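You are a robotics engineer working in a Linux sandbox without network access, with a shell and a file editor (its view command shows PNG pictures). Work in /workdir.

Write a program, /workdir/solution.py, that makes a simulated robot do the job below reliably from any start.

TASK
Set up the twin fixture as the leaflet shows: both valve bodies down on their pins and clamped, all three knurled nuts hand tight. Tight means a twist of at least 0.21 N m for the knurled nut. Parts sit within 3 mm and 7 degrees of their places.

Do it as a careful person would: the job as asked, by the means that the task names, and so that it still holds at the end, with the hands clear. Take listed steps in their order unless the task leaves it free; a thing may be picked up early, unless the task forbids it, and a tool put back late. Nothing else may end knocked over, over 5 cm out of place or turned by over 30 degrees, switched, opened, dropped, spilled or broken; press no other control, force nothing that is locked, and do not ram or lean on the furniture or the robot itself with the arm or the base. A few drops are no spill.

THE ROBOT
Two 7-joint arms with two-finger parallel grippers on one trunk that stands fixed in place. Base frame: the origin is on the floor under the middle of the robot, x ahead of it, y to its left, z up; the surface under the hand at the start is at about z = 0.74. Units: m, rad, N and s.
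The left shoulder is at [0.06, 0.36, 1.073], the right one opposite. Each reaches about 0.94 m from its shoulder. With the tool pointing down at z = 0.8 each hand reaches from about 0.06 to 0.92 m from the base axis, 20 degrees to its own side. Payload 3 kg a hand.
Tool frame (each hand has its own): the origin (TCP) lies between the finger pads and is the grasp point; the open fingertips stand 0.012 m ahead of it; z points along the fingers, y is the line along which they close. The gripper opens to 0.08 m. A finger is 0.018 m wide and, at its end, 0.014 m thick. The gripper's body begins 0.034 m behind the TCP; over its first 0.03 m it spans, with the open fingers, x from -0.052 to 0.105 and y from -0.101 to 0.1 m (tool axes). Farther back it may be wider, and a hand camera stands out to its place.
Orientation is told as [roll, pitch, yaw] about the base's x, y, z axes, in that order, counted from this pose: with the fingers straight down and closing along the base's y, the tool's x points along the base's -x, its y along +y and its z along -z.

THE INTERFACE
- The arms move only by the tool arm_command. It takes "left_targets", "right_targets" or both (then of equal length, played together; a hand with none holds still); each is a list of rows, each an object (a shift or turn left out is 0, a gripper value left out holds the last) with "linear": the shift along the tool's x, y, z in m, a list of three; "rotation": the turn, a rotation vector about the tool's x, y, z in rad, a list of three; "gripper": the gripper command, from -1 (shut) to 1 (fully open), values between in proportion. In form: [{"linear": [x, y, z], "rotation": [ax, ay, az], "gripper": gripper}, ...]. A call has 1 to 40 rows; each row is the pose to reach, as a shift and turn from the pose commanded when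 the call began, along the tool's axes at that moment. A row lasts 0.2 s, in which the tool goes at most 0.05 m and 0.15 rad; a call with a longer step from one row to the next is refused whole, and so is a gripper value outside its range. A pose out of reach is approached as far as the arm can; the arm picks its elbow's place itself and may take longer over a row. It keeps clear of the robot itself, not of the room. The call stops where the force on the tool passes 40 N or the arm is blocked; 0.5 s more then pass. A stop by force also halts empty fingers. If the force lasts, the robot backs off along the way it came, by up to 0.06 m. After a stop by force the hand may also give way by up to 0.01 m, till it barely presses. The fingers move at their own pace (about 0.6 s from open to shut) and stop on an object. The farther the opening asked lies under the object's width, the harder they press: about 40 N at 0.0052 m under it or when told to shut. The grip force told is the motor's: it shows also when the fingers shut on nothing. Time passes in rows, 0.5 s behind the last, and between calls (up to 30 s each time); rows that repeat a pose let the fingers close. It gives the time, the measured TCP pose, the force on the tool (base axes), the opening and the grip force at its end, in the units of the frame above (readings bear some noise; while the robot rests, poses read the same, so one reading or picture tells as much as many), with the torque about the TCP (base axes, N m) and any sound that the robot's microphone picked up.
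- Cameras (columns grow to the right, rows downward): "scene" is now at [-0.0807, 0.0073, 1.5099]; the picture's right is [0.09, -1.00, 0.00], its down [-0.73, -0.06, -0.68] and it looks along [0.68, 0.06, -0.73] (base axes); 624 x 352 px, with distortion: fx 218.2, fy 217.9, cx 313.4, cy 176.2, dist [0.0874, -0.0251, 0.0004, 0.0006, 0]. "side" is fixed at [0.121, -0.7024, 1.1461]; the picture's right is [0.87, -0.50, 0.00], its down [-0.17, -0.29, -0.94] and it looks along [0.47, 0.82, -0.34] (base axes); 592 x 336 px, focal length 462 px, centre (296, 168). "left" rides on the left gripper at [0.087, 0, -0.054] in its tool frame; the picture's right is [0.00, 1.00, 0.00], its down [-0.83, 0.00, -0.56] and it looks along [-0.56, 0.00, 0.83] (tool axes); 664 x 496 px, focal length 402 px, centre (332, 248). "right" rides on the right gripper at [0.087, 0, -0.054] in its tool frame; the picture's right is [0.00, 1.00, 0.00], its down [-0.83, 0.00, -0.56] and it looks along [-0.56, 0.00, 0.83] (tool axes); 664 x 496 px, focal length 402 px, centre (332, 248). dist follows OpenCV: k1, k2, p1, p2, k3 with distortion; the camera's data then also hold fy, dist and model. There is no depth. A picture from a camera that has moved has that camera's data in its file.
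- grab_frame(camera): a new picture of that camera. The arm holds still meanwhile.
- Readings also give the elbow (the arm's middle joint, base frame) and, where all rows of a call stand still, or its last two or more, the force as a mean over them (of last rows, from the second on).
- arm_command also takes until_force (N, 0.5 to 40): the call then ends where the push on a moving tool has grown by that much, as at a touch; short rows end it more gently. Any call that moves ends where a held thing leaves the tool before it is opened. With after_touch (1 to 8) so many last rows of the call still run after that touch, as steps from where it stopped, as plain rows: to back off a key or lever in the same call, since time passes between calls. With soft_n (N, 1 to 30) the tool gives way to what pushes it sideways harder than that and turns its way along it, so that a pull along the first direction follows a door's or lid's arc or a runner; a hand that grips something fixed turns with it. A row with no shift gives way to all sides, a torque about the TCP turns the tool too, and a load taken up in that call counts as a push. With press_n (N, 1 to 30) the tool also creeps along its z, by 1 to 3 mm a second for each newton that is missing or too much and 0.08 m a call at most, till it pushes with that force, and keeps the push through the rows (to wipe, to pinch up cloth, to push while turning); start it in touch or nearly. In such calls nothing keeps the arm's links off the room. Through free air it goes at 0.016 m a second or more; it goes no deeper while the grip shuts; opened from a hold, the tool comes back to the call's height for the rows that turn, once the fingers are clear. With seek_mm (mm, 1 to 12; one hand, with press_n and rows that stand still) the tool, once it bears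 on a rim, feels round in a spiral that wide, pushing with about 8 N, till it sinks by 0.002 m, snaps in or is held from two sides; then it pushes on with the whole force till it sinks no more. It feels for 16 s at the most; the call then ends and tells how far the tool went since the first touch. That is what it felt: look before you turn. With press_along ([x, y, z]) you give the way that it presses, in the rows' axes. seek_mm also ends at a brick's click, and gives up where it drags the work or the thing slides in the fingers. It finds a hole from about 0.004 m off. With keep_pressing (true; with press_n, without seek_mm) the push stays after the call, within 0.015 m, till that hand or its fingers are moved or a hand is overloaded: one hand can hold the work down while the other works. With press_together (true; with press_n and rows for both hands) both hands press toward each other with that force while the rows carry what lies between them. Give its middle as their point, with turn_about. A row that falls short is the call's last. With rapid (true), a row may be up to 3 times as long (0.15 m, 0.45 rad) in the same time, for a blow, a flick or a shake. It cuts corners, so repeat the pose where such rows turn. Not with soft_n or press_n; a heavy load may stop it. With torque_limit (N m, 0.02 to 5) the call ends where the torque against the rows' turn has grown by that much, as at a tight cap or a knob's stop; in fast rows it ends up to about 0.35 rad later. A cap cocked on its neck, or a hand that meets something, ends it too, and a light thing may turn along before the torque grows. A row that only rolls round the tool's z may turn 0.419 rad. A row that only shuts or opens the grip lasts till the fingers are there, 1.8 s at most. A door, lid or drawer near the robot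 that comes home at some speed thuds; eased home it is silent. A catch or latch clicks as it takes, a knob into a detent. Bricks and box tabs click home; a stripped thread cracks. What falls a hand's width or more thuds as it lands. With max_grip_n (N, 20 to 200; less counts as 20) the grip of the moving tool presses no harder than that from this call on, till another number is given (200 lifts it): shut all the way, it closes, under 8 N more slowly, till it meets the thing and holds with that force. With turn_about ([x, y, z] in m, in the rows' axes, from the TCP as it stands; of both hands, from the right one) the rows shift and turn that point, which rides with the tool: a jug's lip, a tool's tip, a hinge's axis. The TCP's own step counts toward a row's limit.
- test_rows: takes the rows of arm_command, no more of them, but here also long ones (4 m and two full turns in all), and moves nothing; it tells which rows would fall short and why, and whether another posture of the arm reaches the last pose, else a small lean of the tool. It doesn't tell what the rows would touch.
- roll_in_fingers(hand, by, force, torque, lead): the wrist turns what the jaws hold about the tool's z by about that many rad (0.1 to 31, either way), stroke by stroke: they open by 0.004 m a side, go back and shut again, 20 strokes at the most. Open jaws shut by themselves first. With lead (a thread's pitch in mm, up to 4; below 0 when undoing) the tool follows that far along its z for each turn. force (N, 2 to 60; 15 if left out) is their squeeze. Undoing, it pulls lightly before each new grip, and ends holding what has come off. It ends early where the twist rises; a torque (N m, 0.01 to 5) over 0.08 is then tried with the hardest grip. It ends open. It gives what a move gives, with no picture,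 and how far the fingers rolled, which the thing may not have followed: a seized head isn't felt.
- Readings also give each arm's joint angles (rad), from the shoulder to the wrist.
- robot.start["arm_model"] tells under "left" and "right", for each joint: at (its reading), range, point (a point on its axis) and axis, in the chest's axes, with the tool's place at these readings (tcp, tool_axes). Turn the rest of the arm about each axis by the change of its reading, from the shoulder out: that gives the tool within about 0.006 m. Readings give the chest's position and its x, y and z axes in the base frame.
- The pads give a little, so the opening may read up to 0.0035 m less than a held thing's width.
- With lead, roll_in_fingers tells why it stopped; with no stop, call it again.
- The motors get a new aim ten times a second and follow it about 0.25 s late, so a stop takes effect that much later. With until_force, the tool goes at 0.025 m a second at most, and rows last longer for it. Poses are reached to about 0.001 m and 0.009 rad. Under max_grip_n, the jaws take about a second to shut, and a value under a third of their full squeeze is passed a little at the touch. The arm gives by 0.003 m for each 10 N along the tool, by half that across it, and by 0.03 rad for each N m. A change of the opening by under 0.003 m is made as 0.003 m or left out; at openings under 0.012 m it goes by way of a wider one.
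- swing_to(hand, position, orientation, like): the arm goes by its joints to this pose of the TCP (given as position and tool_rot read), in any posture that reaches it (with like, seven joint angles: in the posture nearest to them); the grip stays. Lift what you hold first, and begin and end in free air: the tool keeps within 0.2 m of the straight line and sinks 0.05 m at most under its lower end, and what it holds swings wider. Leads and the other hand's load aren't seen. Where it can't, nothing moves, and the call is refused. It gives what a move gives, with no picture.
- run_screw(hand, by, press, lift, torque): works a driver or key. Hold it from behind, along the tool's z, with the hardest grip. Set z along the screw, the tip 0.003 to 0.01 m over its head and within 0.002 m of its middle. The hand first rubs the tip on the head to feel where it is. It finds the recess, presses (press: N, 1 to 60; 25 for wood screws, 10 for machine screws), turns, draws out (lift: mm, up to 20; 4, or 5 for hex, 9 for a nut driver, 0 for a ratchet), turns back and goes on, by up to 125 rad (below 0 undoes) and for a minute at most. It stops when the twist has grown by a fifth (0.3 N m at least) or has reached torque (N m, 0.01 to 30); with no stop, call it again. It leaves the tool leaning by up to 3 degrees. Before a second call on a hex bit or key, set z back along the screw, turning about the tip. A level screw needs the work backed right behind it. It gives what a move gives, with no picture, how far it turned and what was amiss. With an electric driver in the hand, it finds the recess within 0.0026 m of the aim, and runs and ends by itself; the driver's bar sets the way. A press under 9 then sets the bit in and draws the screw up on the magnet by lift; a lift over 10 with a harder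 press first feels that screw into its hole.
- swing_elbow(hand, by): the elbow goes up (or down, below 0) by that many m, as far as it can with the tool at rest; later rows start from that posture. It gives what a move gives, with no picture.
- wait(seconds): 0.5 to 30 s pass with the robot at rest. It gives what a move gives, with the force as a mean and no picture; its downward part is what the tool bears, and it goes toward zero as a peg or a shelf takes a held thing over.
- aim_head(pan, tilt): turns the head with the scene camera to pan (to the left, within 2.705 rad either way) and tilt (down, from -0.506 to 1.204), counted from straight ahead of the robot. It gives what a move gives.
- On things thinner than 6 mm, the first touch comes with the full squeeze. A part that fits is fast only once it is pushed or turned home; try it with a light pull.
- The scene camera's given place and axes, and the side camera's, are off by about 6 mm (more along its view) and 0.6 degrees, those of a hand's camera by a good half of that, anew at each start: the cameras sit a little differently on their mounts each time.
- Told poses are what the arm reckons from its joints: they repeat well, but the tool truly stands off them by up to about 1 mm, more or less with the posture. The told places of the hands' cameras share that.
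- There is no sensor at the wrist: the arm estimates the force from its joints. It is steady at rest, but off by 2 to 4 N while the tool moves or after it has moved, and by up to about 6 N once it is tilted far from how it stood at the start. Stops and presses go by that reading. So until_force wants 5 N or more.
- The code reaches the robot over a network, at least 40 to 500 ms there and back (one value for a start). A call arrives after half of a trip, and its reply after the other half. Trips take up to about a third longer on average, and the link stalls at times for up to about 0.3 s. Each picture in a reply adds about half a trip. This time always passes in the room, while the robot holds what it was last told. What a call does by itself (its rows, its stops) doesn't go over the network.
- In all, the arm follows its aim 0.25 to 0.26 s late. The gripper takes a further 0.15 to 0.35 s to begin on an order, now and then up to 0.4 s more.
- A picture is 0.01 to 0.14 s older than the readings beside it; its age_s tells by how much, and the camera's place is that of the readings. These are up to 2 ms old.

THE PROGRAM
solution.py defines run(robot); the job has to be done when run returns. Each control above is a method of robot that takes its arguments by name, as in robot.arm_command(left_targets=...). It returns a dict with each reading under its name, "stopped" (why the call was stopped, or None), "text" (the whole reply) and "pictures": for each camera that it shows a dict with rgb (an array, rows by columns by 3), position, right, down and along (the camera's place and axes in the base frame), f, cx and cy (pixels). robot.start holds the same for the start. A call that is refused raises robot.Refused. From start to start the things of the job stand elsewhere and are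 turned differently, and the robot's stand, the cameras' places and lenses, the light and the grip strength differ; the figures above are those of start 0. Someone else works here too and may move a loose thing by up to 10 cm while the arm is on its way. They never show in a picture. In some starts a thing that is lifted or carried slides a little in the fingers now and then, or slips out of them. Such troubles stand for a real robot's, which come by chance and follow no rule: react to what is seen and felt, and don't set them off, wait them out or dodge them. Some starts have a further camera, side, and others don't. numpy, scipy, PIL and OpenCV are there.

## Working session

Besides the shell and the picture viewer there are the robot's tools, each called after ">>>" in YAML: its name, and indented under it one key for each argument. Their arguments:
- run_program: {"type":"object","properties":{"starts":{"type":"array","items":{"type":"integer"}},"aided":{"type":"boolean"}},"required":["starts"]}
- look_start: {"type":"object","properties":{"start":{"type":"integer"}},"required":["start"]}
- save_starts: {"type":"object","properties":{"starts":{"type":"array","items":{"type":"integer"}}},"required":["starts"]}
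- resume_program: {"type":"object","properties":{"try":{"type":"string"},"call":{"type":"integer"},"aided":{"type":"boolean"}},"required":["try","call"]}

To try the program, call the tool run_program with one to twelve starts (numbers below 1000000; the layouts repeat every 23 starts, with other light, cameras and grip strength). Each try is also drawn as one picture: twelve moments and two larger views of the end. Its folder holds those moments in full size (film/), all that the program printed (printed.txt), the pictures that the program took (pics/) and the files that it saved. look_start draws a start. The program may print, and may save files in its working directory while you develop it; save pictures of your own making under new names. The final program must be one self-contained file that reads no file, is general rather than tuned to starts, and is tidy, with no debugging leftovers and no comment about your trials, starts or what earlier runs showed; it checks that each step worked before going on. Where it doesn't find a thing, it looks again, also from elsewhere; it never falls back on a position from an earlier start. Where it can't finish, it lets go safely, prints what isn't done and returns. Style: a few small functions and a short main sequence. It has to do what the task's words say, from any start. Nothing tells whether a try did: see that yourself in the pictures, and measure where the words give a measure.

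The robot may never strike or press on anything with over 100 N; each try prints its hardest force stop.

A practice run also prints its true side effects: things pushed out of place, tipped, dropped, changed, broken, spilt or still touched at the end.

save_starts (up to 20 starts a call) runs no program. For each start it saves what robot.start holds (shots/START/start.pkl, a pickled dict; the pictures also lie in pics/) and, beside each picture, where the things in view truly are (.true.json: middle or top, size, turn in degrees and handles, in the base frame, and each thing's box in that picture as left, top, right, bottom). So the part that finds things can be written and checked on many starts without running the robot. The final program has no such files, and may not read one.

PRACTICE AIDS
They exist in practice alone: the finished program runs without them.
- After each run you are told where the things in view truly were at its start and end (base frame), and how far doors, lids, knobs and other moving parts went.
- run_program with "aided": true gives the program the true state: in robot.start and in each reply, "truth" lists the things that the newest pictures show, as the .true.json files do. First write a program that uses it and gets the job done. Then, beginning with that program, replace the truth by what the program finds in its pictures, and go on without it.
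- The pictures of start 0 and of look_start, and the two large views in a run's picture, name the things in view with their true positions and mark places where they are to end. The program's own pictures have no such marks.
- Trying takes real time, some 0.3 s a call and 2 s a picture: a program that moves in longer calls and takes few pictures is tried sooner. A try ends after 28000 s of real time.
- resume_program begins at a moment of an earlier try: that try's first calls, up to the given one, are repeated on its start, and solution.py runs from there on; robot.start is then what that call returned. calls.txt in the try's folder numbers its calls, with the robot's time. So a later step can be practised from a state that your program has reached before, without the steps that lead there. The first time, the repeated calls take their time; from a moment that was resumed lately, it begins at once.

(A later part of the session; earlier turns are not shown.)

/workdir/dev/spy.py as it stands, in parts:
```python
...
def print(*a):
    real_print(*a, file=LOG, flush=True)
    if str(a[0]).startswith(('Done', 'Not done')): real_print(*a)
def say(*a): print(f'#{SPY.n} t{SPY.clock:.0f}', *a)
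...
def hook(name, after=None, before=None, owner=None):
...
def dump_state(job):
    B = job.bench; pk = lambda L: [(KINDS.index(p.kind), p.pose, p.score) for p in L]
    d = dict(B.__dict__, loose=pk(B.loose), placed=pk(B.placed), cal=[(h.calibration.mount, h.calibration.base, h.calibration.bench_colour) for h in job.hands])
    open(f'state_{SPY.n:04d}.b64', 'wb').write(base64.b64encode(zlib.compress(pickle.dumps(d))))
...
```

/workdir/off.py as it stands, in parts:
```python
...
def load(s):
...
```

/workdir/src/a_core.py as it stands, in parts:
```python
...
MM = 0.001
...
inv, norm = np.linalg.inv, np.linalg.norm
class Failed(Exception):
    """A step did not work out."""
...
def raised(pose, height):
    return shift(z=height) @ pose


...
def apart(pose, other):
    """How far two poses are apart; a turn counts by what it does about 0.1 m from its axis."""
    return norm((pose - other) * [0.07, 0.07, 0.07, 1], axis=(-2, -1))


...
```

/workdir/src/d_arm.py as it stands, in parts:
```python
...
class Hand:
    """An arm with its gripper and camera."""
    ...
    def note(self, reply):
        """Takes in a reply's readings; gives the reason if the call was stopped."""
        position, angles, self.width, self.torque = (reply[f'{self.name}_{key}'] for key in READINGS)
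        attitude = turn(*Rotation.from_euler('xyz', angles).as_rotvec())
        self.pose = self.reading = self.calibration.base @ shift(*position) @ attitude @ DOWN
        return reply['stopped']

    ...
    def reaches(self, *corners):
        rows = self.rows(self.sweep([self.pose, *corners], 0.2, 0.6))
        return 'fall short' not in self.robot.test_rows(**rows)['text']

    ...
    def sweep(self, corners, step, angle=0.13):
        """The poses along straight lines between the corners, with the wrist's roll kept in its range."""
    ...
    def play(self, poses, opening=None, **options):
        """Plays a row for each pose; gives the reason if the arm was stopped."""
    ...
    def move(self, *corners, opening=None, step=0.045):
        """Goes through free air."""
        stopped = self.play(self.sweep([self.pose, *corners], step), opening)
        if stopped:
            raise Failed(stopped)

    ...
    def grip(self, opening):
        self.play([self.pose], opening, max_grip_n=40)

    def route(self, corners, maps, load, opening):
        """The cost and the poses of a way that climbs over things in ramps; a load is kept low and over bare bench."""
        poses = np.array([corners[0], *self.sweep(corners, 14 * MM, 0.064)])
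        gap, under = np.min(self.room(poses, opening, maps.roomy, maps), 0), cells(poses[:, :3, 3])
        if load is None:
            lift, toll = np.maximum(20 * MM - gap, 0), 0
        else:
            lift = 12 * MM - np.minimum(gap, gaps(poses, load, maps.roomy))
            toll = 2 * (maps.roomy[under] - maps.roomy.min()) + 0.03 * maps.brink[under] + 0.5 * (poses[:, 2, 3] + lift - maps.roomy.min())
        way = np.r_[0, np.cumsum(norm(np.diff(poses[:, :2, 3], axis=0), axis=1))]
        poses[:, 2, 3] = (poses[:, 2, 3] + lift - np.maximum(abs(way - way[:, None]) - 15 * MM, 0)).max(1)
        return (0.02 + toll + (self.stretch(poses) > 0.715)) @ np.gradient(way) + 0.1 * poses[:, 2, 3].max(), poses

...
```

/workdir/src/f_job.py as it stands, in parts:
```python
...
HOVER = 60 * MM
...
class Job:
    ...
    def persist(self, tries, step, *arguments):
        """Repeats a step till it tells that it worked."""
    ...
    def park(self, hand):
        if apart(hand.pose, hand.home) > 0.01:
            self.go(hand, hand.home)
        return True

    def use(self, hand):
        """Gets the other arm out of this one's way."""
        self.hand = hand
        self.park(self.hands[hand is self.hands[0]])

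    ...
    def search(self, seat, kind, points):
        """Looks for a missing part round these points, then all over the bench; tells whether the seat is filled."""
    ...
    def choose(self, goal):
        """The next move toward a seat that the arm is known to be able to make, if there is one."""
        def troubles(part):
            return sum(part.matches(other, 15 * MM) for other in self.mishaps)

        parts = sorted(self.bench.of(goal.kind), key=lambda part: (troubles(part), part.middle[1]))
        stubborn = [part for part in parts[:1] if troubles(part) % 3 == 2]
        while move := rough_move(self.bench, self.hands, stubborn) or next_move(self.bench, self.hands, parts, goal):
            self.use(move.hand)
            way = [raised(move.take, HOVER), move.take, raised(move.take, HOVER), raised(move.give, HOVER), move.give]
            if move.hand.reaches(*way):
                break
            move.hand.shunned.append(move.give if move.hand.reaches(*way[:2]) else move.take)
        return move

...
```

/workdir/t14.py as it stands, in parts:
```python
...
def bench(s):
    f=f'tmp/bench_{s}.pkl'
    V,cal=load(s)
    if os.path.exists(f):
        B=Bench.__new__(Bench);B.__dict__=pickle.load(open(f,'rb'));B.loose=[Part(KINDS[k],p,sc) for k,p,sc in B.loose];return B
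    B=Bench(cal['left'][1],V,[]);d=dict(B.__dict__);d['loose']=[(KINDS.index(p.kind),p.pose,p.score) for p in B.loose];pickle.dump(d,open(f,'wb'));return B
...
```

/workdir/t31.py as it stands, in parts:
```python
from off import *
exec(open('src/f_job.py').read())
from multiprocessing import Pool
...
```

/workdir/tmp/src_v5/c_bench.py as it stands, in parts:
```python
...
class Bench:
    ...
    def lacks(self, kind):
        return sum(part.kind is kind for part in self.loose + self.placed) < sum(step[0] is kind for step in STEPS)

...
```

View /workdir/tmp/o.png

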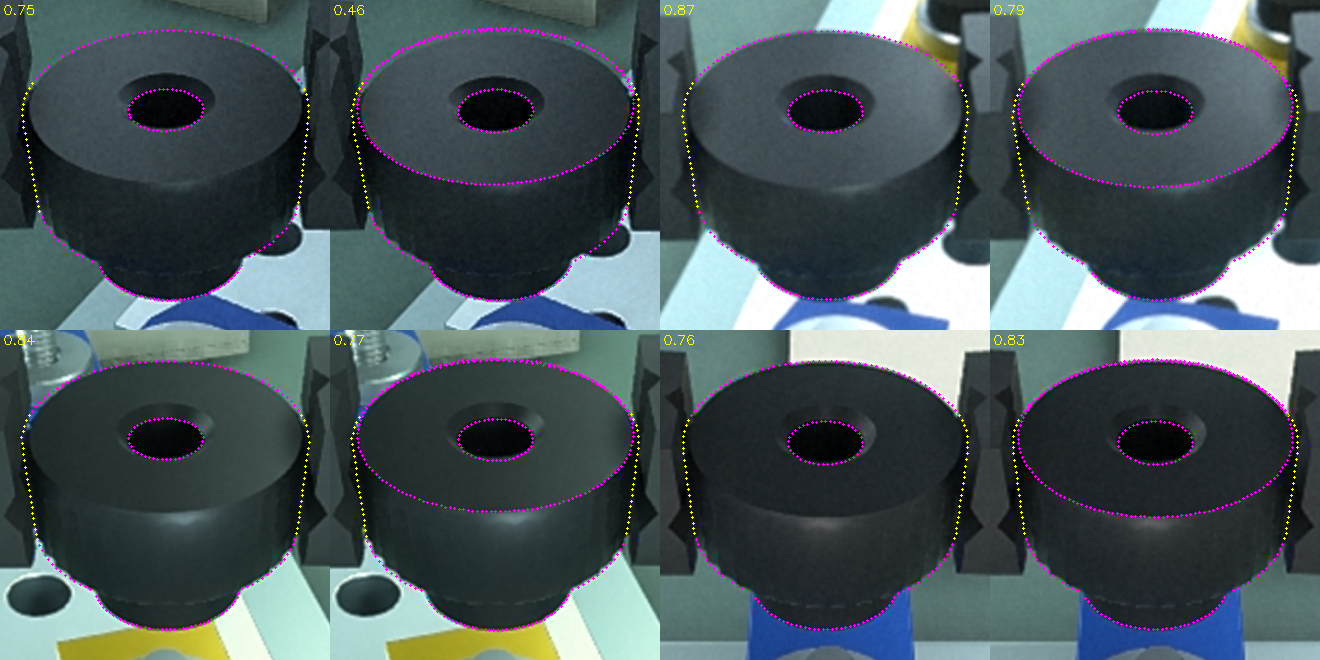

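```bash
cd /workdir; cat > t40.py <<'E'
import re,glob,numpy as np
for d in sorted(glob.glob('runs/01[456]_*')):
    import os
    f=d+'/log.txt' if os.path.exists(d+'/log.txt') else d+'/printed.txt'
    for l in open(f):
        m=re.match(r'#(\d+) t(\d+) ([a-z ]+?) (ROUGH )?(STOPOVER )?(left|right) c.*? \((.*?)\).*-> \((.*?)\)',l)
        if m:cur=m
        if 'STOP [' in l and 'left the tool' in l:
            p=np.array([float(x) for x in re.search(r'\[(.*?)\]',l)[1].split()])-[0,0,740];a,b=(np.array(eval(cur[i]))*1e3 for i in (7,8))
            print(d[5:],l.split()[0],cur[3][:8],'from %.0f to %.0f z %.0f'%(np.linalg.norm((p-a)[:2]),np.linalg.norm((p-b)[:2]),p[2]))
E
python3 t40.py
```

```text
014_start1 #56 locating from 92 to 256 z 102
014_start1 #71 locating from 98 to 313 z 73
014_start10 #201 washer from 200 to 212 z 46
014_start17 #158 heel pos from 111 to 38 z 74
014_start2 #43 locating from 132 to 66 z 70
014_start2 #95 locating from 37 to 150 z 56
014_start2 #145 valve bo from 106 to 125 z 47
014_start2 #202 bridge c from 90 to 168 z 56
014_start2 #279 washer from 262 to 179 z 38
014_start2 #306 knurled  from 130 to 172 z 34
014_start2 #321 knurled  from 41 to 190 z 33
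014_start2 #379 knurled  from 149 to 191 z 64
014_start4 #172 valve bo from 112 to 255 z 34
014_start4 #343 knurled  from 196 to 121 z 48
014_start7 #42 locating from 260 to 0 z 70
014_start9 #54 locating from 217 to 186 z 73
014_start9 #142 valve bo from 53 to 338 z 34
015_start1 #42 locating from 93 to 120 z 68
015_start1 #69 locating from 54 to 356 z 55
015_start1 #158 locating from 74 to 253 z 70
015_start13 #154 valve bo from 118 to 195 z 73
015_start19 #130 heel pos from 124 to 235 z 52
015_start19 #166 heel pos from 26 to 122 z 28
015_start20 #313 knurled  from 286 to 239 z 63
015_start22 #167 bridge c from 28 to 320 z 31
015_start22 #272 knurled  from 49 to 181 z 54
016_start24 #178 bridge c from 105 to 226 z 37
016_start24 #255 washer from 365 to 80 z 61
016_start29 #54 locating from 18 to 263 z 83
016_start29 #285 washer from 324 to 198 z 55
016_start32 #150 valve bo from 126 to 37 z 72
016_start32 #290 strap cl from 93 to 268 z 44
016_start32 #395 knurled  from 116 to 224 z 32
016_start33 #208 strap cl from 53 to 389 z 27
016_start40 #184 strap cl from 72 to 213 z 28
016_start40 #250 washer from 366 to 95 z 44
016_start43 #54 locating from 133 to 111 z 71
016_start43 #81 locating from 33 to 289 z 48
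016_start43 #96 locating from 51 to 364 z 68
016_start43 #123 locating from 87 to 94 z 68
016_start43 #199 valve bo from 77 to 182 z 47
```

```bash
cd /workdir; grep -c "test:" runs/01[56]_*/log.txt | tr '\n' ' '; echo; grep -h "test:" runs/01[56]_*/log.txt | sed 's/.*test: //; s/[0-9.]\+/N/g' | cut -c1-170 | sort | uniq -c | sort -rn | head; grep -h "test:" runs/016_start33/log.txt | cut -c1-60 | sed -n '1p;$p'; grep -l "fell short" runs/01[56]_*/log.txt; python3 - <<'E'
import pickle
s=pickle.load(open('/workdir/shots/0/start.pkl','rb'));print([j['range'] for j in s['arm_model']['left']['joints']] if 'joints' in s['arm_model']['left'] else s['arm_model']['left']);print([k for k in s])
E
grep -m1 -A3 "test_rows" runs/016_start33/texts.txt | cut -c1-400; grep -A1 "test_rows" runs/016_start33/texts.txt | grep "fall short" | head -2 | cut -c1-700
```

```text
runs/015_start1/log.txt:0 runs/015_start11/log.txt:0 runs/015_start12/log.txt:0 runs/015_start13/log.txt:0 runs/015_start15/log.txt:0 runs/015_start18/log.txt:0 runs/015_start19/log.txt:0 runs/015_start20/log.txt:0 runs/015_start22/log.txt:0 runs/015_start3/log.txt:0 runs/015_start7/log.txt:0 runs/015_start8/log.txt:0 runs/016_start24/log.txt:0 runs/016_start25/log.txt:0 runs/016_start29/log.txt:0 runs/016_start30/log.txt:0 runs/016_start32/log.txt:0 runs/016_start33/log.txt:20 runs/016_start36/log.txt:0 runs/016_start40/log.txt:2 runs/016_start41/log.txt:0 runs/016_start42/log.txt:0 runs/016_start43/log.txt:0 runs/016_start45/log.txt:0 
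     19 right hand would fall short: row N, N (row N: joint N at its end (N is at the shoulder); short by N m and N rad; another posture of the arm reaches the last pose)
      2 left hand would fall short: row N (row N: the arm is stretched; short by N m and N rad; another posture of the arm reaches the last pose)
      1 right hand would fall short: row N, N (row N: joint N, N at its end (N is at the shoulder); short by N m and N rad; another posture of the arm reaches the last pose)
#257 t570    test: right hand would fall short: row 6, 7 (ro
#295 t570    test: right hand would fall short: row 7, 8 (ro
runs/015_start13/log.txt
{'at': [0.27175, -0.24574, 0.12898, 2.37557, 0.037, 1.00967, 0.37734], 'range': [[-2.86234, 2.86234], [-1.72788, 1.72788], [-2.86234, 2.86234], [0.10472, 3.03687], [-2.86234, 2.86234], [-0.57596, 3.12414], [-3.64774, 2.07694]], 'point': [[0.06, 0.36, 0.0], [0.06, 0.36, 0.0], [-0.0141, 0.3806, 0.3065], [0.0595, 0.3491, 0.3264], [0.4015, 0.2103, 0.192], [0.4015, 0.2103, 0.192], [0.4833, 0.1779, 0.0851]], 'axis': [[0.0, 0.0, -1.0], [0.2684, 0.9633, 0.0], [0.2344, -0.0653, -0.9699], [0.3864, 0.9218, 0.0313], [-0.7873, 0.312, 0.5317], [0.3684, 0.9297, 0.0], [-0.0004, 0.0001, 1.0]], 'slides': [False, False, False, False, False, False, False], 'tcp': [0.4834, 0.1779, -0.0149], 'tool_axes': [[-1.0, 0.0001, -0.0004], [0.0001, 1.0, -0.0001], [0.0004, -0.0001, -1.0]]}
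['stopped', 'text', 'clock', 'left_position', 'left_tool_rot', 'left_force', 'left_wrist_torque', 'left_width', 'left_finger_force', 'left_joint angles', 'left_elbow', 'right_position', 'right_tool_rot', 'right_force', 'right_wrist_torque', 'right_width', 'right_finger_force', 'right_joint angles', 'right_elbow', 'chest position', 'chest axes', 'head pan, tilt', 'pictures', 'arm_model']
#36 test_rows {'left_targets': 8}
every row is in reach
#37 arm_command {'left_targets': 15}
clock: 82.6
right hand would fall short: row 6, 7 (row 6: joint 1 at its end (1 is at the shoulder); short by 0.024 m and 0.035 rad; another posture of the arm reaches the last pose)
right hand would fall short: row 6, 7 (row 6: joint 1 at its end (1 is at the shoulder); short by 0.024 m and 0.017 rad; another posture of the arm reaches the last pose)
```

```bash
cd /workdir; python3 - <<'E'
p='src/d_arm.py';s=open(p).read()
s=s.replace("""    def route(self, corners""","""    def unwind(self):
        \"\"\"Swings the parked arm into the posture that is most like its first, away from its joints' ends.\"\"\"
        first = list(self.robot.start[f'{self.name}_joint angles'])
        return not self.note(self.robot.swing_to(hand=self.name, position=self.home[:3, 3].tolist(), orientation=[0, 0, 0], like=first))

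    def route(self, corners""")
open(p,'w').write(s)
p='src/f_job.py';s=open(p).read()
s=s.replace("""            self.use(move.hand)
            way = [raised(move.take, HOVER), move.take, raised(move.take, HOVER), raised(move.give, HOVER), move.give]
            if move.hand.reaches(*way):
                break
            move.hand.shunned.append(move.give if move.hand.reaches(*way[:2]) else move.take)
""","""            hand, way = move.hand, [raised(move.take, HOVER), move.take, raised(move.take, HOVER), raised(move.give, HOVER), move.give]
            self.use(hand)
            if hand.reaches(*way) or self.park(hand) and self.persist(1, hand.unwind) and hand.reaches(*way):
                break
            hand.shunned.append(move.give if hand.reaches(*way[:2]) else move.take)
""")
open(p,'w').write(s)
E
cat > dev/drop.py <<'E'

# ---- DEV: stress test of the recovery: open the fingers near the fixture on each seat's first try
class Stop(BaseException): pass
class D: armed = None; done = set(); rng = None; first = 0; job = None; dropped = False; unwinds = 0
STOP_AT_LOSS = True
def arm(bench, move, give, entry):
    i = len(bench.placed)
    D.armed = move if entry and i >= D.first and i not in D.done else None
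hook('put', before=arm)
plain_move = Hand.move
def dropping_move(self, *corners, opening=None, step=0.045):
    if not (D.armed and step == 21 * MM): return plain_move(self, *corners, opening=opening, step=step)
    move, D.armed = D.armed, None; D.done.add(len(D.job.placed))
    d = D.rng.uniform(0, 0.1); P = self.sweep([self.pose, *corners], step)
    k = max(2, next(i for i, p in enumerate(P) if norm((p - P[-1])[:2, 3]) <= d) - 2)
    self.play(P[:k]); self.play((P + [P[-1]] * 3)[k:k + 3], move.width + 8 * MM); self.grip(0)
    say('   DROPPED at', (inv(D.job.bench.fixture) @ self.pose)[:3, 3] * 1e3); D.dropped = True
    raise Failed('dropped on purpose')
Hand.move = dropping_move
def after_search(r, j, seat, kind, points):
    if STOP_AT_LOSS and D.dropped and not r and j.bench.lacks(kind):
        dump_state(j); say('LOST', kind.name); raise Stop()
    D.dropped = False
hook('search', after_search, owner=Job)
hook('look', lambda v, h: D.dropped and open('truths.txt', 'a').write(repr((SPY.n, SPY.truth)) + '\n'), owner=Hand)
def try_unwind(j, goal):
    h = j.hand; q = SPY.last[h.name + '_joint angles'] if h.name + '_joint angles' in SPY.last else [0]
    if abs(q[0]) > 1.5 and D.unwinds < 2:
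        D.unwinds += 1; j.park(h); q = SPY.last[h.name + '_joint angles']; t = SPY.clock
        r = j.persist(1, h.unwind); say('   unwind', r, np.array(q), np.array(SPY.last[h.name + '_joint angles']), f'{SPY.clock - t:.0f}s {apart(h.pose, h.home):.3f}')
hook('choose', before=try_unwind, owner=Job)
hook('set_up', before=lambda j: setattr(D, 'job', j), owner=Job)
spy_run = run
def run(robot):
    D.rng = np.random.default_rng(int(abs(robot.start['left_position'][0] * 1e4 + robot.start['right_position'][2] * 1e8)))
    D.first = int(D.rng.choice([0, 2, 4, 4, 6, 8, 8, 11, 11, 14]))
    print('first', D.first)
    try: spy_run(robot)
    except Stop: real_print('stopped at a loss')
E
./build.sh dev/drop.py
```

```text
1397 solution.py
```

>>> run_program:
  starts: [0,3,5,8,11,12,14,16,18,20,21,22]
  aided: true

```text
start 0: the program ran to its end; ended at 757 s after 236 calls; force stops 0; side effects: none; picture: runs/017_start0/film.png
truly, at the start (base frame, m): locating pin middle [0.449, 0.426, 0.757], turned -53.0 degrees; locating pin middle [0.574, 0.574, 0.757], turned -28.0 degrees; locating pin middle [0.435, -0.022, 0.757], turned 67.0 degrees; locating pin middle [0.49, 0.129, 0.757], turned 22.0 degrees; heel post middle [0.549, 0.28, 0.764], turned 95.0 degrees; valve body middle [0.522, 0.422, 0.75], turned 156.0 degrees; strap clamp middle [0.901, -0.158, 0.746], turned 54.0 degrees; heel post middle [0.704, 0.264, 0.764], turned 153.0 degrees; valve body middle [0.492, 0.203, 0.75], turned 110.0 degrees; strap clamp middle [0.498, -0.101, 0.746], turned -109.0 degrees; bridge clamp middle [0.827, -0.228, 0.748], turned -83.0 degrees; thick washer middle [0.695, -0.198, 0.763], turned -73.0 degrees; thick washer middle [0.712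, -0.256, 0.763], turned -73.0 degrees; thick washer middle [0.729, -0.313, 0.763], turned -73.0 degrees; knurled nut middle [0.536, 0.087, 0.749], turned 170.0 degrees; knurled nut middle [0.483, -0.243, 0.749], turned 94.0 degrees
truly, at the end (base frame, m): locating pin middle [0.64, 0.128, 0.765], turned -98.0 degrees; locating pin middle [0.64, 0.172, 0.765], turned -54.0 degrees; locating pin middle [0.64, 0.028, 0.765], turned 83.0 degrees; locating pin middle [0.64, 0.072, 0.765], turned 8.0 degrees; heel post middle [0.64, 0.234, 0.772], turned 77.0 degrees; valve body middle [0.64, 0.15, 0.78], turned 90.0 degrees; strap clamp middle [0.901, -0.158, 0.746], turned 54.0 degrees; heel post middle [0.64, -0.034, 0.772], turned 90.0 degrees; valve body middle [0.64, 0.049, 0.78], turned 90.0 degrees; strap clamp middle [0.498, -0.101, 0.746], turned -109.0 degrees; bridge clamp middle [0.75, 0.067, 0.748], turned -82.0 degrees; thick washer middle [0.695, -0.198, 0.763], turned -73.0 degrees; thick washer middle [0.712, -0.256, 0.763], turned -73.0 degrees; thick washer middle [0.729, -0.313, 0.763], turned -73.0 degrees; knurled nut middle [0.536, 0.087, 0.749], turned 170.0 degrees; knurled nut middle [0.483, -0.243, 0.749], turned 94.0 degrees
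Not done, still to be seated: bridge clamp, strap clamp, strap clamp, washer, washer, washer, knurled nut, knurled nut, knurled nut

start 3: the program ran to its end; ended at 1346 s after 559 calls; force stops 0; side effects: none; picture: runs/017_start3/film.png
truly, at the start (base frame, m): locating pin middle [0.51, 0.284, 0.749], turned 89.0 degrees; locating pin middle [0.432, 0.403, 0.757], turned -5.0 degrees; locating pin middle [0.771, 0.496, 0.757], turned -5.0 degrees; locating pin middle [0.432, 0.294, 0.757], turned 10.0 degrees; heel post middle [0.454, 0.235, 0.764], turned 6.0 degrees; valve body middle [0.445, 0.664, 0.75], turned -165.0 degrees; strap clamp middle [0.541, -0.038, 0.746], turned -33.0 degrees; heel post middle [0.542, 0.618, 0.764], turned 75.0 degrees; valve body middle [0.43, 0.153, 0.75], turned 166.0 degrees; strap clamp middle [0.426, 0.001, 0.746], turned -131.0 degrees; bridge clamp middle [0.51, -0.141, 0.748], turned -167.0 degrees; thick washer middle [0.783, -0.073, 0.763], turned -122.0 degrees; thick washer middle [0.751, -0.124, 0.763], turned -122.0 degrees; thick washer middle [0.72, -0.175, 0.763], turned -122.0 degrees; knurled nut middle [0.438, -0.268, 0.749], turned -90.0 degrees; knurled nut middle [0.735, -0.272, 0.749], turned 54.0 degrees
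truly, at the end (base frame, m): locating pin middle [0.59, 0.272, 0.765], turned -20.0 degrees; locating pin middle [0.59, 0.128, 0.765], turned -37.0 degrees; locating pin middle [0.59, 0.172, 0.765], turned 8.0 degrees; locating pin middle [0.59, 0.228, 0.765], turned -127.0 degrees; heel post middle [0.59, 0.066, 0.772], turned -9.0 degrees; valve body middle [0.59, 0.25, 0.78], turned 90.0 degrees; strap clamp middle [0.589, 0.089, 0.796], turned 90.0 degrees; heel post middle [0.59, 0.334, 0.772], turned 13.0 degrees; valve body middle [0.591, 0.149, 0.78], turned 90.0 degrees; strap clamp middle [0.591, 0.311, 0.796], turned -90.0 degrees; bridge clamp middle [0.59, 0.2, 0.793], turned -90.0 degrees; thick washer middle [0.604, 0.24, 0.792], turned -132.0 degrees; thick washer middle [0.59, 0.095, 0.804], turned -90.0 degrees; thick washer middle [0.59, 0.199, 0.804], turned -36.0 degrees; knurled nut middle [0.438, -0.268, 0.749], turned -90.0 degrees; knurled nut middle [0.735, -0.272, 0.749], turned 54.0 degrees
Not done, still to be seated: washer, knurled nut, knurled nut, knurled nut

start 5: the program ran to its end; ended at 1674 s after 677 calls; force stops 0; side effects: none; picture: runs/017_start5/film.png
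truly, at the start (base frame, m): locating pin middle [0.573, 0.402, 0.757], turned -24.0 degrees; locating pin middle [0.443, 0.305, 0.757], turned -116.0 degrees; locating pin middle [0.852, 0.399, 0.757], turned 135.0 degrees; locating pin middle [0.486, 0.034, 0.757], turned 156.0 degrees; heel post middle [0.472, 0.264, 0.764], turned -78.0 degrees; valve body middle [0.488, 0.521, 0.75], turned -81.0 degrees; strap clamp middle [0.549, -0.435, 0.746], turned -175.0 degrees; heel post middle [0.483, 0.078, 0.764], turned -115.0 degrees; valve body middle [0.76, 0.526, 0.75], turned -132.0 degrees; strap clamp middle [0.54, -0.305, 0.746], turned 110.0 degrees; bridge clamp middle [0.532, 0.037, 0.748], turned -101.0 degrees; thick washer middle [0.784, -0.195, 0.763], turned -67.0 degrees; thick washer middle [0.808, -0.25, 0.763], turned -67.0 degrees; thick washer middle [0.832, -0.305, 0.763], turned -67.0 degrees; knurled nut middle [0.817, -0.389, 0.749], turned 164.0 degrees; knurled nut middle [0.518, -0.102, 0.749], turned -123.0 degrees
truly, at the end (base frame, m): locating pin middle [0.64, 0.122, 0.765], turned -27.0 degrees; locating pin middle [0.64, 0.022, 0.765], turned -86.0 degrees; locating pin middle [0.64, 0.078, 0.765], turned 89.0 degrees; locating pin middle [0.64, -0.022, 0.765], turned 136.0 degrees; heel post middle [0.64, -0.084, 0.772], turned -104.0 degrees; valve body middle [0.64, -0.001, 0.78], turned -90.0 degrees; strap clamp middle [0.64, 0.161, 0.796], turned -90.0 degrees; heel post middle [0.64, 0.184, 0.772], turned -33.0 degrees; valve body middle [0.641, 0.1, 0.78], turned 90.0 degrees; strap clamp middle [0.64, -0.061, 0.796], turned 90.0 degrees; bridge clamp middle [0.64, 0.051, 0.793], turned -90.0 degrees; thick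 washer middle [0.669, 0.053, 0.772], turned -160.0 degrees; thick washer middle [0.64, -0.055, 0.804], turned -45.0 degrees; thick washer middle [0.64, 0.05, 0.804], turned -124.0 degrees; knurled nut middle [0.817, -0.389, 0.749], turned 164.0 degrees; knurled nut middle [0.505, -0.111, 0.749], turned -140.0 degrees
Not done, still to be seated: washer, knurled nut, knurled nut, knurled nut

start 8: the program ran to its end; ended at 846 s after 280 calls; force stops 0; side effects: none; picture: runs/017_start8/film.png
truly, at the start (base frame, m): locating pin middle [0.588, 0.517, 0.757], turned -103.0 degrees; locating pin middle [0.412, 0.07, 0.757], turned 140.0 degrees; locating pin middle [0.455, -0.057, 0.757], turned 160.0 degrees; locating pin middle [0.716, 0.216, 0.757], turned 43.0 degrees; heel post middle [0.727, 0.128, 0.764], turned -178.0 degrees; valve body middle [0.508, 0.411, 0.75], turned 101.0 degrees; strap clamp middle [0.544, -0.417, 0.746], turned 34.0 degrees; heel post middle [0.712, -0.002, 0.764], turned 172.0 degrees; valve body middle [0.46, 0.252, 0.75], turned -27.0 degrees; strap clamp middle [0.428, -0.283, 0.746], turned -90.0 degrees; bridge clamp middle [0.534, -0.156, 0.748], turned 18.0 degrees; thick washer middle [0.697, -0.187, 0.763], turned -125.0 degrees; thick washer middle [0.662, -0.236, 0.763], turned -125.0 degrees; thick washer middle [0.628, -0.285, 0.763], turned -125.0 degrees; knurled nut middle [0.495, 0.115, 0.749], turned 105.0 degrees; knurled nut middle [0.546, -0.285, 0.749], turned -131.0 degrees
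truly, at the end (base frame, m): locating pin middle [0.59, 0.078, 0.765], turned -158.0 degrees; locating pin middle [0.59, 0.022, 0.765], turned 127.0 degrees; locating pin middle [0.59, -0.022, 0.765], turned 179.0 degrees; locating pin middle [0.552, 0.076, 0.777], turned 44.0 degrees; heel post middle [0.727, 0.128, 0.764], turned -178.0 degrees; valve body middle [0.508, 0.411, 0.75], turned 101.0 degrees; strap clamp middle [0.544, -0.417, 0.746], turned 34.0 degrees; heel post middle [0.712, -0.002, 0.764], turned 172.0 degrees; valve body middle [0.46, 0.252, 0.75], turned -27.0 degrees; strap clamp middle [0.428, -0.283, 0.746], turned -90.0 degrees; bridge clamp middle [0.534, -0.156, 0.748], turned 18.0 degrees; thick washer middle [0.697, -0.187, 0.763], turned -125.0 degrees; thick washer middle [0.662, -0.236, 0.763], turned -125.0 degrees; thick washer middle [0.628, -0.285, 0.763], turned -125.0 degrees; knurled nut middle [0.495, 0.115, 0.749], turned 105.0 degrees; knurled nut middle [0.546, -0.285, 0.749], turned -131.0 degrees
Not done, still to be seated: locating pin, valve body, valve body, heel post, heel post, bridge clamp, strap clamp, strap clamp, washer, washer, washer, knurled nut, knurled nut, knurled nut

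start 11: the program ran to its end; ended at 687 s after 294 calls; force stops 0; side effects: none; picture: runs/017_start11/film.png
truly, at the start (base frame, m): locating pin middle [0.712, 0.304, 0.757], turned 53.0 degrees; locating pin middle [0.64, 0.337, 0.749], turned 113.0 degrees; locating pin middle [0.785, 0.01, 0.757], turned -120.0 degrees; locating pin middle [0.547, 0.442, 0.757], turned 171.0 degrees; heel post middle [0.803, 0.222, 0.764], turned -37.0 degrees; valve body middle [0.572, 0.201, 0.75], turned -69.0 degrees; strap clamp middle [0.527, -0.078, 0.746], turned 121.0 degrees; heel post middle [0.801, 0.442, 0.764], turned 17.0 degrees; valve body middle [0.789, 0.14, 0.75], turned -131.0 degrees; strap clamp middle [0.592, -0.175, 0.746], turned 135.0 degrees; bridge clamp middle [0.498, 0.13, 0.748], turned -92.0 degrees; thick washer middle [0.838, -0.147, 0.763], turned -96.0 degrees; thick washer middle [0.832, -0.207, 0.763], turned -96.0 degrees; thick washer middle [0.825, -0.267, 0.763], turned -96.0 degrees; knurled nut middle [0.749, -0.236, 0.749], turned 81.0 degrees; knurled nut middle [0.599, -0.323, 0.749], turned -122.0 degrees
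truly, at the end (base frame, m): locating pin middle [0.69, 0.072, 0.765], turned -22.0 degrees; locating pin middle [0.69, 0.172, 0.765], turned -94.0 degrees; locating pin middle [0.69, 0.028, 0.765], turned -136.0 degrees; locating pin middle [0.69, 0.128, 0.765], turned 111.0 degrees; heel post middle [0.69, 0.234, 0.772], turned 101.0 degrees; valve body middle [0.69, 0.15, 0.78], turned -90.0 degrees; strap clamp middle [0.527, -0.078, 0.746], turned 121.0 degrees; heel post middle [0.69, -0.034, 0.772], turned -15.0 degrees; valve body middle [0.69, 0.049, 0.78], turned -90.0 degrees; strap clamp middle [0.681, -0.088, 0.758], turned 78.0 degrees; bridge clamp middle [0.691, 0.099, 0.793], turned -90.0 degrees; thick washer middle [0.838, -0.147, 0.763], turned -96.0 degrees; thick washer middle [0.832, -0.207, 0.763], turned -96.0 degrees; thick washer middle [0.825, -0.267, 0.763], turned -96.0 degrees; knurled nut middle [0.749, -0.236, 0.749], turned 81.0 degrees; knurled nut middle [0.599, -0.323, 0.749], turned -122.0 degrees
stopped at a loss

start 12: the program ran to its end; ended at 1384 s after 418 calls; force stops 0; side effects: none; picture: runs/017_start12/film.png
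truly, at the start (base frame, m): locating pin middle [0.718, 0.335, 0.757], turned 29.0 degrees; locating pin middle [0.647, 0.17, 0.757], turned -32.0 degrees; locating pin middle [0.475, 0.169, 0.757], turned -80.0 degrees; locating pin middle [0.761, 0.466, 0.757], turned 13.0 degrees; heel post middle [0.651, 0.013, 0.764], turned -122.0 degrees; valve body middle [0.357, 0.218, 0.75], turned 103.0 degrees; strap clamp middle [0.49, -0.201, 0.746], turned 7.0 degrees; heel post middle [0.676, 0.328, 0.764], turned -137.0 degrees; valve body middle [0.363, 0.399, 0.75], turned 78.0 degrees; strap clamp middle [0.356, -0.216, 0.746], turned 55.0 degrees; bridge clamp middle [0.349, -0.089, 0.748], turned 113.0 degrees; thick washer middle [0.662, -0.223, 0.763], turned -101.0 degrees; thick washer middle [0.651, -0.281, 0.763], turned -101.0 degrees; thick washer middle [0.639, -0.34, 0.763], turned -101.0 degrees; knurled nut middle [0.432, 0.034, 0.749], turned 17.0 degrees; knurled nut middle [0.421, -0.033, 0.749], turned 107.0 degrees
truly, at the end (base frame, m): locating pin middle [0.54, 0.078, 0.765], turned -16.0 degrees; locating pin middle [0.54, 0.022, 0.765], turned -91.0 degrees; locating pin middle [0.54, -0.022, 0.765], turned -106.0 degrees; locating pin middle [0.54, 0.122, 0.765], turned -21.0 degrees; heel post middle [0.54, -0.084, 0.772], turned -105.0 degrees; valve body middle [0.541, 0.0, 0.78], turned 90.0 degrees; strap clamp middle [0.541, -0.061, 0.796], turned 90.0 degrees; heel post middle [0.54, 0.184, 0.772], turned -173.0 degrees; valve body middle [0.541, 0.1, 0.78], turned 90.0 degrees; strap clamp middle [0.517, -0.08, 0.766], turned 85.0 degrees; bridge clamp middle [0.54, 0.05, 0.793], turned -90.0 degrees; thick washer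 middle [0.662, -0.223, 0.763], turned -101.0 degrees; thick washer middle [0.651, -0.281, 0.763], turned -101.0 degrees; thick washer middle [0.639, -0.34, 0.763], turned -101.0 degrees; knurled nut middle [0.43, 0.033, 0.749], turned 17.0 degrees; knurled nut middle [0.421, -0.033, 0.749], turned 107.0 degrees
Not done, still to be seated: strap clamp, washer, washer, washer, knurled nut, knurled nut, knurled nut

start 14: the program ran to its end; ended at 289 s after 124 calls; force stops 0; side effects: none; picture: runs/017_start14/film.png
truly, at the start (base frame, m): locating pin middle [0.502, 0.386, 0.757], turned 177.0 degrees; locating pin middle [0.77, 0.588, 0.757], turned -165.0 degrees; locating pin middle [0.761, 0.165, 0.757], turned 6.0 degrees; locating pin middle [0.761, 0.344, 0.757], turned -86.0 degrees; heel post middle [0.765, 0.527, 0.764], turned -87.0 degrees; valve body middle [0.518, 0.264, 0.75], turned 106.0 degrees; strap clamp middle [0.815, -0.192, 0.746], turned 101.0 degrees; heel post middle [0.894, 0.58, 0.764], turned -85.0 degrees; valve body middle [0.454, 0.539, 0.75], turned 75.0 degrees; strap clamp middle [0.484, 0.111, 0.746], turned 13.0 degrees; bridge clamp middle [0.607, -0.08, 0.748], turned -53.0 degrees; thick washer middle [0.674, -0.07, 0.763], turned -91.0 degrees; thick washer middle [0.673, -0.13, 0.763], turned -91.0 degrees; thick washer middle [0.672, -0.19, 0.763], turned -91.0 degrees; knurled nut middle [0.751, -0.225, 0.749], turned 145.0 degrees; knurled nut middle [0.536, -0.07, 0.749], turned -58.0 degrees
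truly, at the end (base frame, m): locating pin middle [0.64, 0.178, 0.765], turned 143.0 degrees; locating pin middle [0.64, 0.222, 0.765], turned -179.0 degrees; locating pin middle [0.64, 0.078, 0.765], turned -9.0 degrees; locating pin middle [0.64, 0.122, 0.765], turned -116.0 degrees; heel post middle [0.765, 0.527, 0.764], turned -87.0 degrees; valve body middle [0.565, 0.1, 0.761], turned 90.0 degrees; strap clamp middle [0.815, -0.192, 0.746], turned 101.0 degrees; heel post middle [0.894, 0.58, 0.764], turned -85.0 degrees; valve body middle [0.454, 0.539, 0.75], turned 75.0 degrees; strap clamp middle [0.484, 0.111, 0.746], turned 13.0 degrees; bridge clamp middle [0.607, -0.08, 0.748], turned -53.0 degrees; thick washer middle [0.674, -0.07, 0.763], turned -91.0 degrees; thick washer middle [0.673, -0.13, 0.763], turned -91.0 degrees; thick washer middle [0.672, -0.19, 0.763], turned -91.0 degrees; knurled nut middle [0.751, -0.225, 0.749], turned 145.0 degrees; knurled nut middle [0.536, -0.07, 0.749], turned -58.0 degrees
stopped at a loss

start 16: the program ran to its end; ended at 1649 s after 554 calls; force stops 0; side effects: none; picture: runs/017_start16/film.png
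truly, at the start (base frame, m): locating pin middle [0.599, 0.04, 0.757], turned 7.0 degrees; locating pin middle [0.638, 0.112, 0.757], turned 150.0 degrees; locating pin middle [0.949, 0.3, 0.757], turned 85.0 degrees; locating pin middle [0.702, 0.231, 0.757], turned 170.0 degrees; heel post middle [0.558, 0.173, 0.764], turned 132.0 degrees; valve body middle [0.627, 0.38, 0.75], turned -153.0 degrees; strap clamp middle [0.606, -0.335, 0.746], turned -91.0 degrees; heel post middle [0.835, 0.393, 0.764], turned 164.0 degrees; valve body middle [0.588, -0.024, 0.75], turned 21.0 degrees; strap clamp middle [0.682, -0.304, 0.746], turned 126.0 degrees; bridge clamp middle [0.582, -0.109, 0.748], turned -175.0 degrees; thick washer middle [0.836, -0.278, 0.763], turned -96.0 degrees; thick washer middle [0.829, -0.337, 0.763], turned -96.0 degrees; thick washer middle [0.823, -0.397, 0.763], turned -96.0 degrees; knurled nut middle [0.849, -0.112, 0.749], turned 6.0 degrees; knurled nut middle [0.802, -0.515, 0.749], turned 39.0 degrees
truly, at the end (base frame, m): 
Not done, still to be seated: knurled nut

start 18: the program ran to its end; ended at 1957 s after 785 calls; force stops 5, the hardest at 40 N; side effects: none; picture: runs/017_start18/film.png
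truly, at the start (base frame, m): locating pin middle [0.603, 0.443, 0.757], turned -7.0 degrees; locating pin middle [0.745, 0.345, 0.763], turned -128.0 degrees; locating pin middle [0.76, 0.097, 0.757], turned 118.0 degrees; locating pin middle [0.474, 0.174, 0.757], turned 106.0 degrees; heel post middle [0.861, 0.237, 0.764], turned -7.0 degrees; valve body middle [0.467, 0.085, 0.75], turned 82.0 degrees; strap clamp middle [0.549, -0.334, 0.746], turned -26.0 degrees; heel post middle [0.769, 0.432, 0.764], turned 111.0 degrees; valve body middle [0.747, -0.034, 0.75], turned -177.0 degrees; strap clamp middle [0.44, -0.373, 0.746], turned 96.0 degrees; bridge clamp middle [0.449, -0.232, 0.748], turned -84.0 degrees; thick washer middle [0.651, -0.263, 0.763], turned -70.0 degrees; thick washer middle [0.672, -0.319, 0.763], turned -70.0 degrees; thick washer middle [0.693, -0.375, 0.763], turned -70.0 degrees; knurled nut middle [0.573, -0.213, 0.749], turned -162.0 degrees; knurled nut middle [0.76, -0.122, 0.749], turned -81.0 degrees
truly, at the end (base frame, m): locating pin middle [0.64, 0.028, 0.765], turned -46.0 degrees; locating pin middle [0.64, -0.028, 0.765], turned -144.0 degrees; locating pin middle [0.64, -0.072, 0.765], turned 68.0 degrees; locating pin middle [0.64, 0.072, 0.765], turned 133.0 degrees; heel post middle [0.64, 0.134, 0.772], turned -7.0 degrees; valve body middle [0.64, 0.05, 0.78], turned 90.0 degrees; strap clamp middle [0.64, -0.112, 0.796], turned 90.0 degrees; heel post middle [0.64, -0.134, 0.772], turned 35.0 degrees; valve body middle [0.64, -0.05, 0.78], turned 90.0 degrees; strap clamp middle [0.64, 0.111, 0.796], turned -90.0 degrees; bridge clamp middle [0.64, -0.001, 0.793], turned 90.0 degrees; thick washer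 middle [0.609, 0.0, 0.762], turned -39.0 degrees; knurled nut middle [0.573, -0.213, 0.749], turned -162.0 degrees; knurled nut middle [0.76, -0.122, 0.749], turned -81.0 degrees; knurled nut middle [0.473, -0.069, 0.749], turned -168.0 degrees
Not done, still to be seated: washer, washer, knurled nut, knurled nut, knurled nut

start 20: the program ran to its end; ended at 674 s after 245 calls; force stops 0; side effects: none; picture: runs/017_start20/film.png
truly, at the start (base frame, m): locating pin middle [0.633, 0.442, 0.757], turned 80.0 degrees; locating pin middle [0.762, 0.063, 0.757], turned -53.0 degrees; locating pin middle [0.588, 0.344, 0.757], turned -29.0 degrees; locating pin middle [0.753, 0.186, 0.757], turned -129.0 degrees; heel post middle [0.53, 0.125, 0.764], turned 96.0 degrees; valve body middle [0.471, 0.208, 0.75], turned 135.0 degrees; strap clamp middle [0.521, -0.037, 0.746], turned 23.0 degrees; heel post middle [0.459, 0.285, 0.764], turned -32.0 degrees; valve body middle [0.459, 0.032, 0.75], turned -177.0 degrees; strap clamp middle [0.491, -0.306, 0.746], turned 32.0 degrees; bridge clamp middle [0.748, -0.033, 0.748], turned 39.0 degrees; thick washer middle [0.817, -0.245, 0.763], turned -105.0 degrees; thick washer middle [0.802, -0.303, 0.763], turned -105.0 degrees; thick washer middle [0.787, -0.362, 0.763], turned -105.0 degrees; knurled nut middle [0.63, -0.301, 0.749], turned 68.0 degrees; knurled nut middle [0.504, -0.39, 0.749], turned 161.0 degrees
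truly, at the end (base frame, m): locating pin middle [0.64, 0.072, 0.765], turned -162.0 degrees; locating pin middle [0.64, -0.072, 0.765], turned -114.0 degrees; locating pin middle [0.64, 0.028, 0.765], turned -42.0 degrees; locating pin middle [0.64, -0.028, 0.765], turned -159.0 degrees; heel post middle [0.53, 0.125, 0.764], turned 96.0 degrees; valve body middle [0.471, 0.208, 0.75], turned 135.0 degrees; strap clamp middle [0.519, -0.037, 0.746], turned 23.0 degrees; heel post middle [0.459, 0.285, 0.764], turned -32.0 degrees; valve body middle [0.573, -0.05, 0.764], turned -92.0 degrees; strap clamp middle [0.491, -0.306, 0.746], turned 32.0 degrees; bridge clamp middle [0.748, -0.033, 0.748], turned 39.0 degrees; thick washer middle [0.817, -0.245, 0.763], turned -105.0 degrees; thick washer middle [0.802, -0.303, 0.763], turned -105.0 degrees; knurled nut middle [0.63, -0.301, 0.749], turned 68.0 degrees; knurled nut middle [0.504, -0.39, 0.749], turned 161.0 degrees; knurled nut middle [0.469, -0.136, 0.749], turned -8.0 degrees
stopped at a loss

start 21: the program ran to its end; ended at 1164 s after 513 calls; force stops 0; side effects: none; picture: runs/017_start21/film.png
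truly, at the start (base frame, m): locating pin middle [0.835, -0.106, 0.757], turned -57.0 degrees; locating pin middle [0.613, 0.143, 0.757], turned -31.0 degrees; locating pin middle [0.584, -0.082, 0.757], turned -136.0 degrees; locating pin middle [0.868, 0.088, 0.757], turned -82.0 degrees; heel post middle [0.569, 0.407, 0.764], turned 138.0 degrees; valve body middle [0.624, 0.316, 0.75], turned -70.0 degrees; strap clamp middle [0.636, -0.382, 0.746], turned -91.0 degrees; heel post middle [0.703, 0.165, 0.764], turned 25.0 degrees; valve body middle [0.58, 0.005, 0.75], turned -151.0 degrees; strap clamp middle [0.606, -0.249, 0.746], turned -90.0 degrees; bridge clamp middle [0.785, -0.53, 0.748], turned -5.0 degrees; thick washer middle [0.84, -0.243, 0.763], turned -86.0 degrees; thick washer middle [0.845, -0.303, 0.763], turned -86.0 degrees; thick washer middle [0.849, -0.363, 0.763], turned -86.0 degrees; knurled nut middle [0.759, -0.272, 0.749], turned -24.0 degrees; knurled nut middle [0.594, -0.176, 0.749], turned -154.0 degrees
truly, at the end (base frame, m): locating pin middle [0.74, -0.122, 0.765], turned -148.0 degrees; locating pin middle [0.74, -0.022, 0.765], turned 19.0 degrees; locating pin middle [0.74, -0.078, 0.765], turned -136.0 degrees; locating pin middle [0.74, 0.022, 0.765], turned 158.0 degrees; heel post middle [0.74, 0.084, 0.772], turned 109.0 degrees; valve body middle [0.741, 0.001, 0.78], turned -90.0 degrees; strap clamp middle [0.74, 0.062, 0.796], turned -90.0 degrees; heel post middle [0.74, -0.184, 0.772], turned 55.0 degrees; valve body middle [0.74, -0.101, 0.78], turned -90.0 degrees; strap clamp middle [0.74, -0.161, 0.796], turned 90.0 degrees; bridge clamp middle [0.74, -0.05, 0.793], turned 90.0 degrees; thick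 washer middle [0.751, -0.069, 0.804], turned -23.0 degrees; thick washer middle [0.739, -0.155, 0.804], turned -1.0 degrees; thick washer middle [0.782, -0.237, 0.742], turned -35.0 degrees; knurled nut middle [0.759, -0.272, 0.749], turned -24.0 degrees; knurled nut middle [0.594, -0.176, 0.749], turned -154.0 degrees
Not done, still to be seated: washer, washer, knurled nut, knurled nut, knurled nut

start 22: the program ran to its end; ended at 914 s after 354 calls; force stops 0; side effects: none; picture: runs/017_start22/film.png
truly, at the start (base frame, m): locating pin middle [0.514, 0.217, 0.757], turned -10.0 degrees; locating pin middle [0.525, 0.167, 0.757], turned -65.0 degrees; locating pin middle [0.477, 0.374, 0.757], turned 19.0 degrees; locating pin middle [0.816, 0.256, 0.757], turned -163.0 degrees; heel post middle [0.527, 0.095, 0.764], turned -140.0 degrees; valve body middle [0.468, 0.295, 0.75], turned -124.0 degrees; strap clamp middle [0.53, -0.444, 0.746], turned -126.0 degrees; heel post middle [0.475, 0.0, 0.764], turned -65.0 degrees; valve body middle [0.465, 0.077, 0.75], turned -86.0 degrees; strap clamp middle [0.696, -0.463, 0.746], turned 79.0 degrees; bridge clamp middle [0.409, -0.294, 0.748], turned -127.0 degrees; thick washer middle [0.663, -0.254, 0.763], turned -90.0 degrees; thick washer middle [0.663, -0.314, 0.763], turned -90.0 degrees; thick washer middle [0.663, -0.374, 0.763], turned -90.0 degrees; knurled nut middle [0.595, -0.209, 0.749], turned -105.0 degrees; knurled nut middle [0.706, -0.09, 0.749], turned 83.0 degrees
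truly, at the end (base frame, m): locating pin middle [0.59, -0.028, 0.765], turned 6.0 degrees; locating pin middle [0.59, -0.072, 0.765], turned -92.0 degrees; locating pin middle [0.59, 0.072, 0.765], turned 17.0 degrees; locating pin middle [0.59, 0.028, 0.765], turned 167.0 degrees; heel post middle [0.59, 0.134, 0.772], turned -168.0 degrees; valve body middle [0.591, 0.05, 0.78], turned -90.0 degrees; strap clamp middle [0.591, 0.11, 0.796], turned -90.0 degrees; heel post middle [0.59, -0.134, 0.772], turned -20.0 degrees; valve body middle [0.59, -0.05, 0.78], turned -90.0 degrees; strap clamp middle [0.591, -0.112, 0.796], turned 90.0 degrees; bridge clamp middle [0.59, -0.001, 0.793], turned -90.0 degrees; thick washer middle [0.59, -0.001, 0.804], turned 102.0 degrees; thick washer middle [0.59, -0.105, 0.804], turned -104.0 degrees; thick washer middle [0.603, -0.185, 0.742], turned 49.0 degrees; knurled nut middle [0.431, -0.361, 0.749], turned -163.0 degrees; knurled nut middle [0.706, -0.09, 0.749], turned 83.0 degrees
Not done, still to be seated: washer, knurled nut, knurled nut, knurled nut
```

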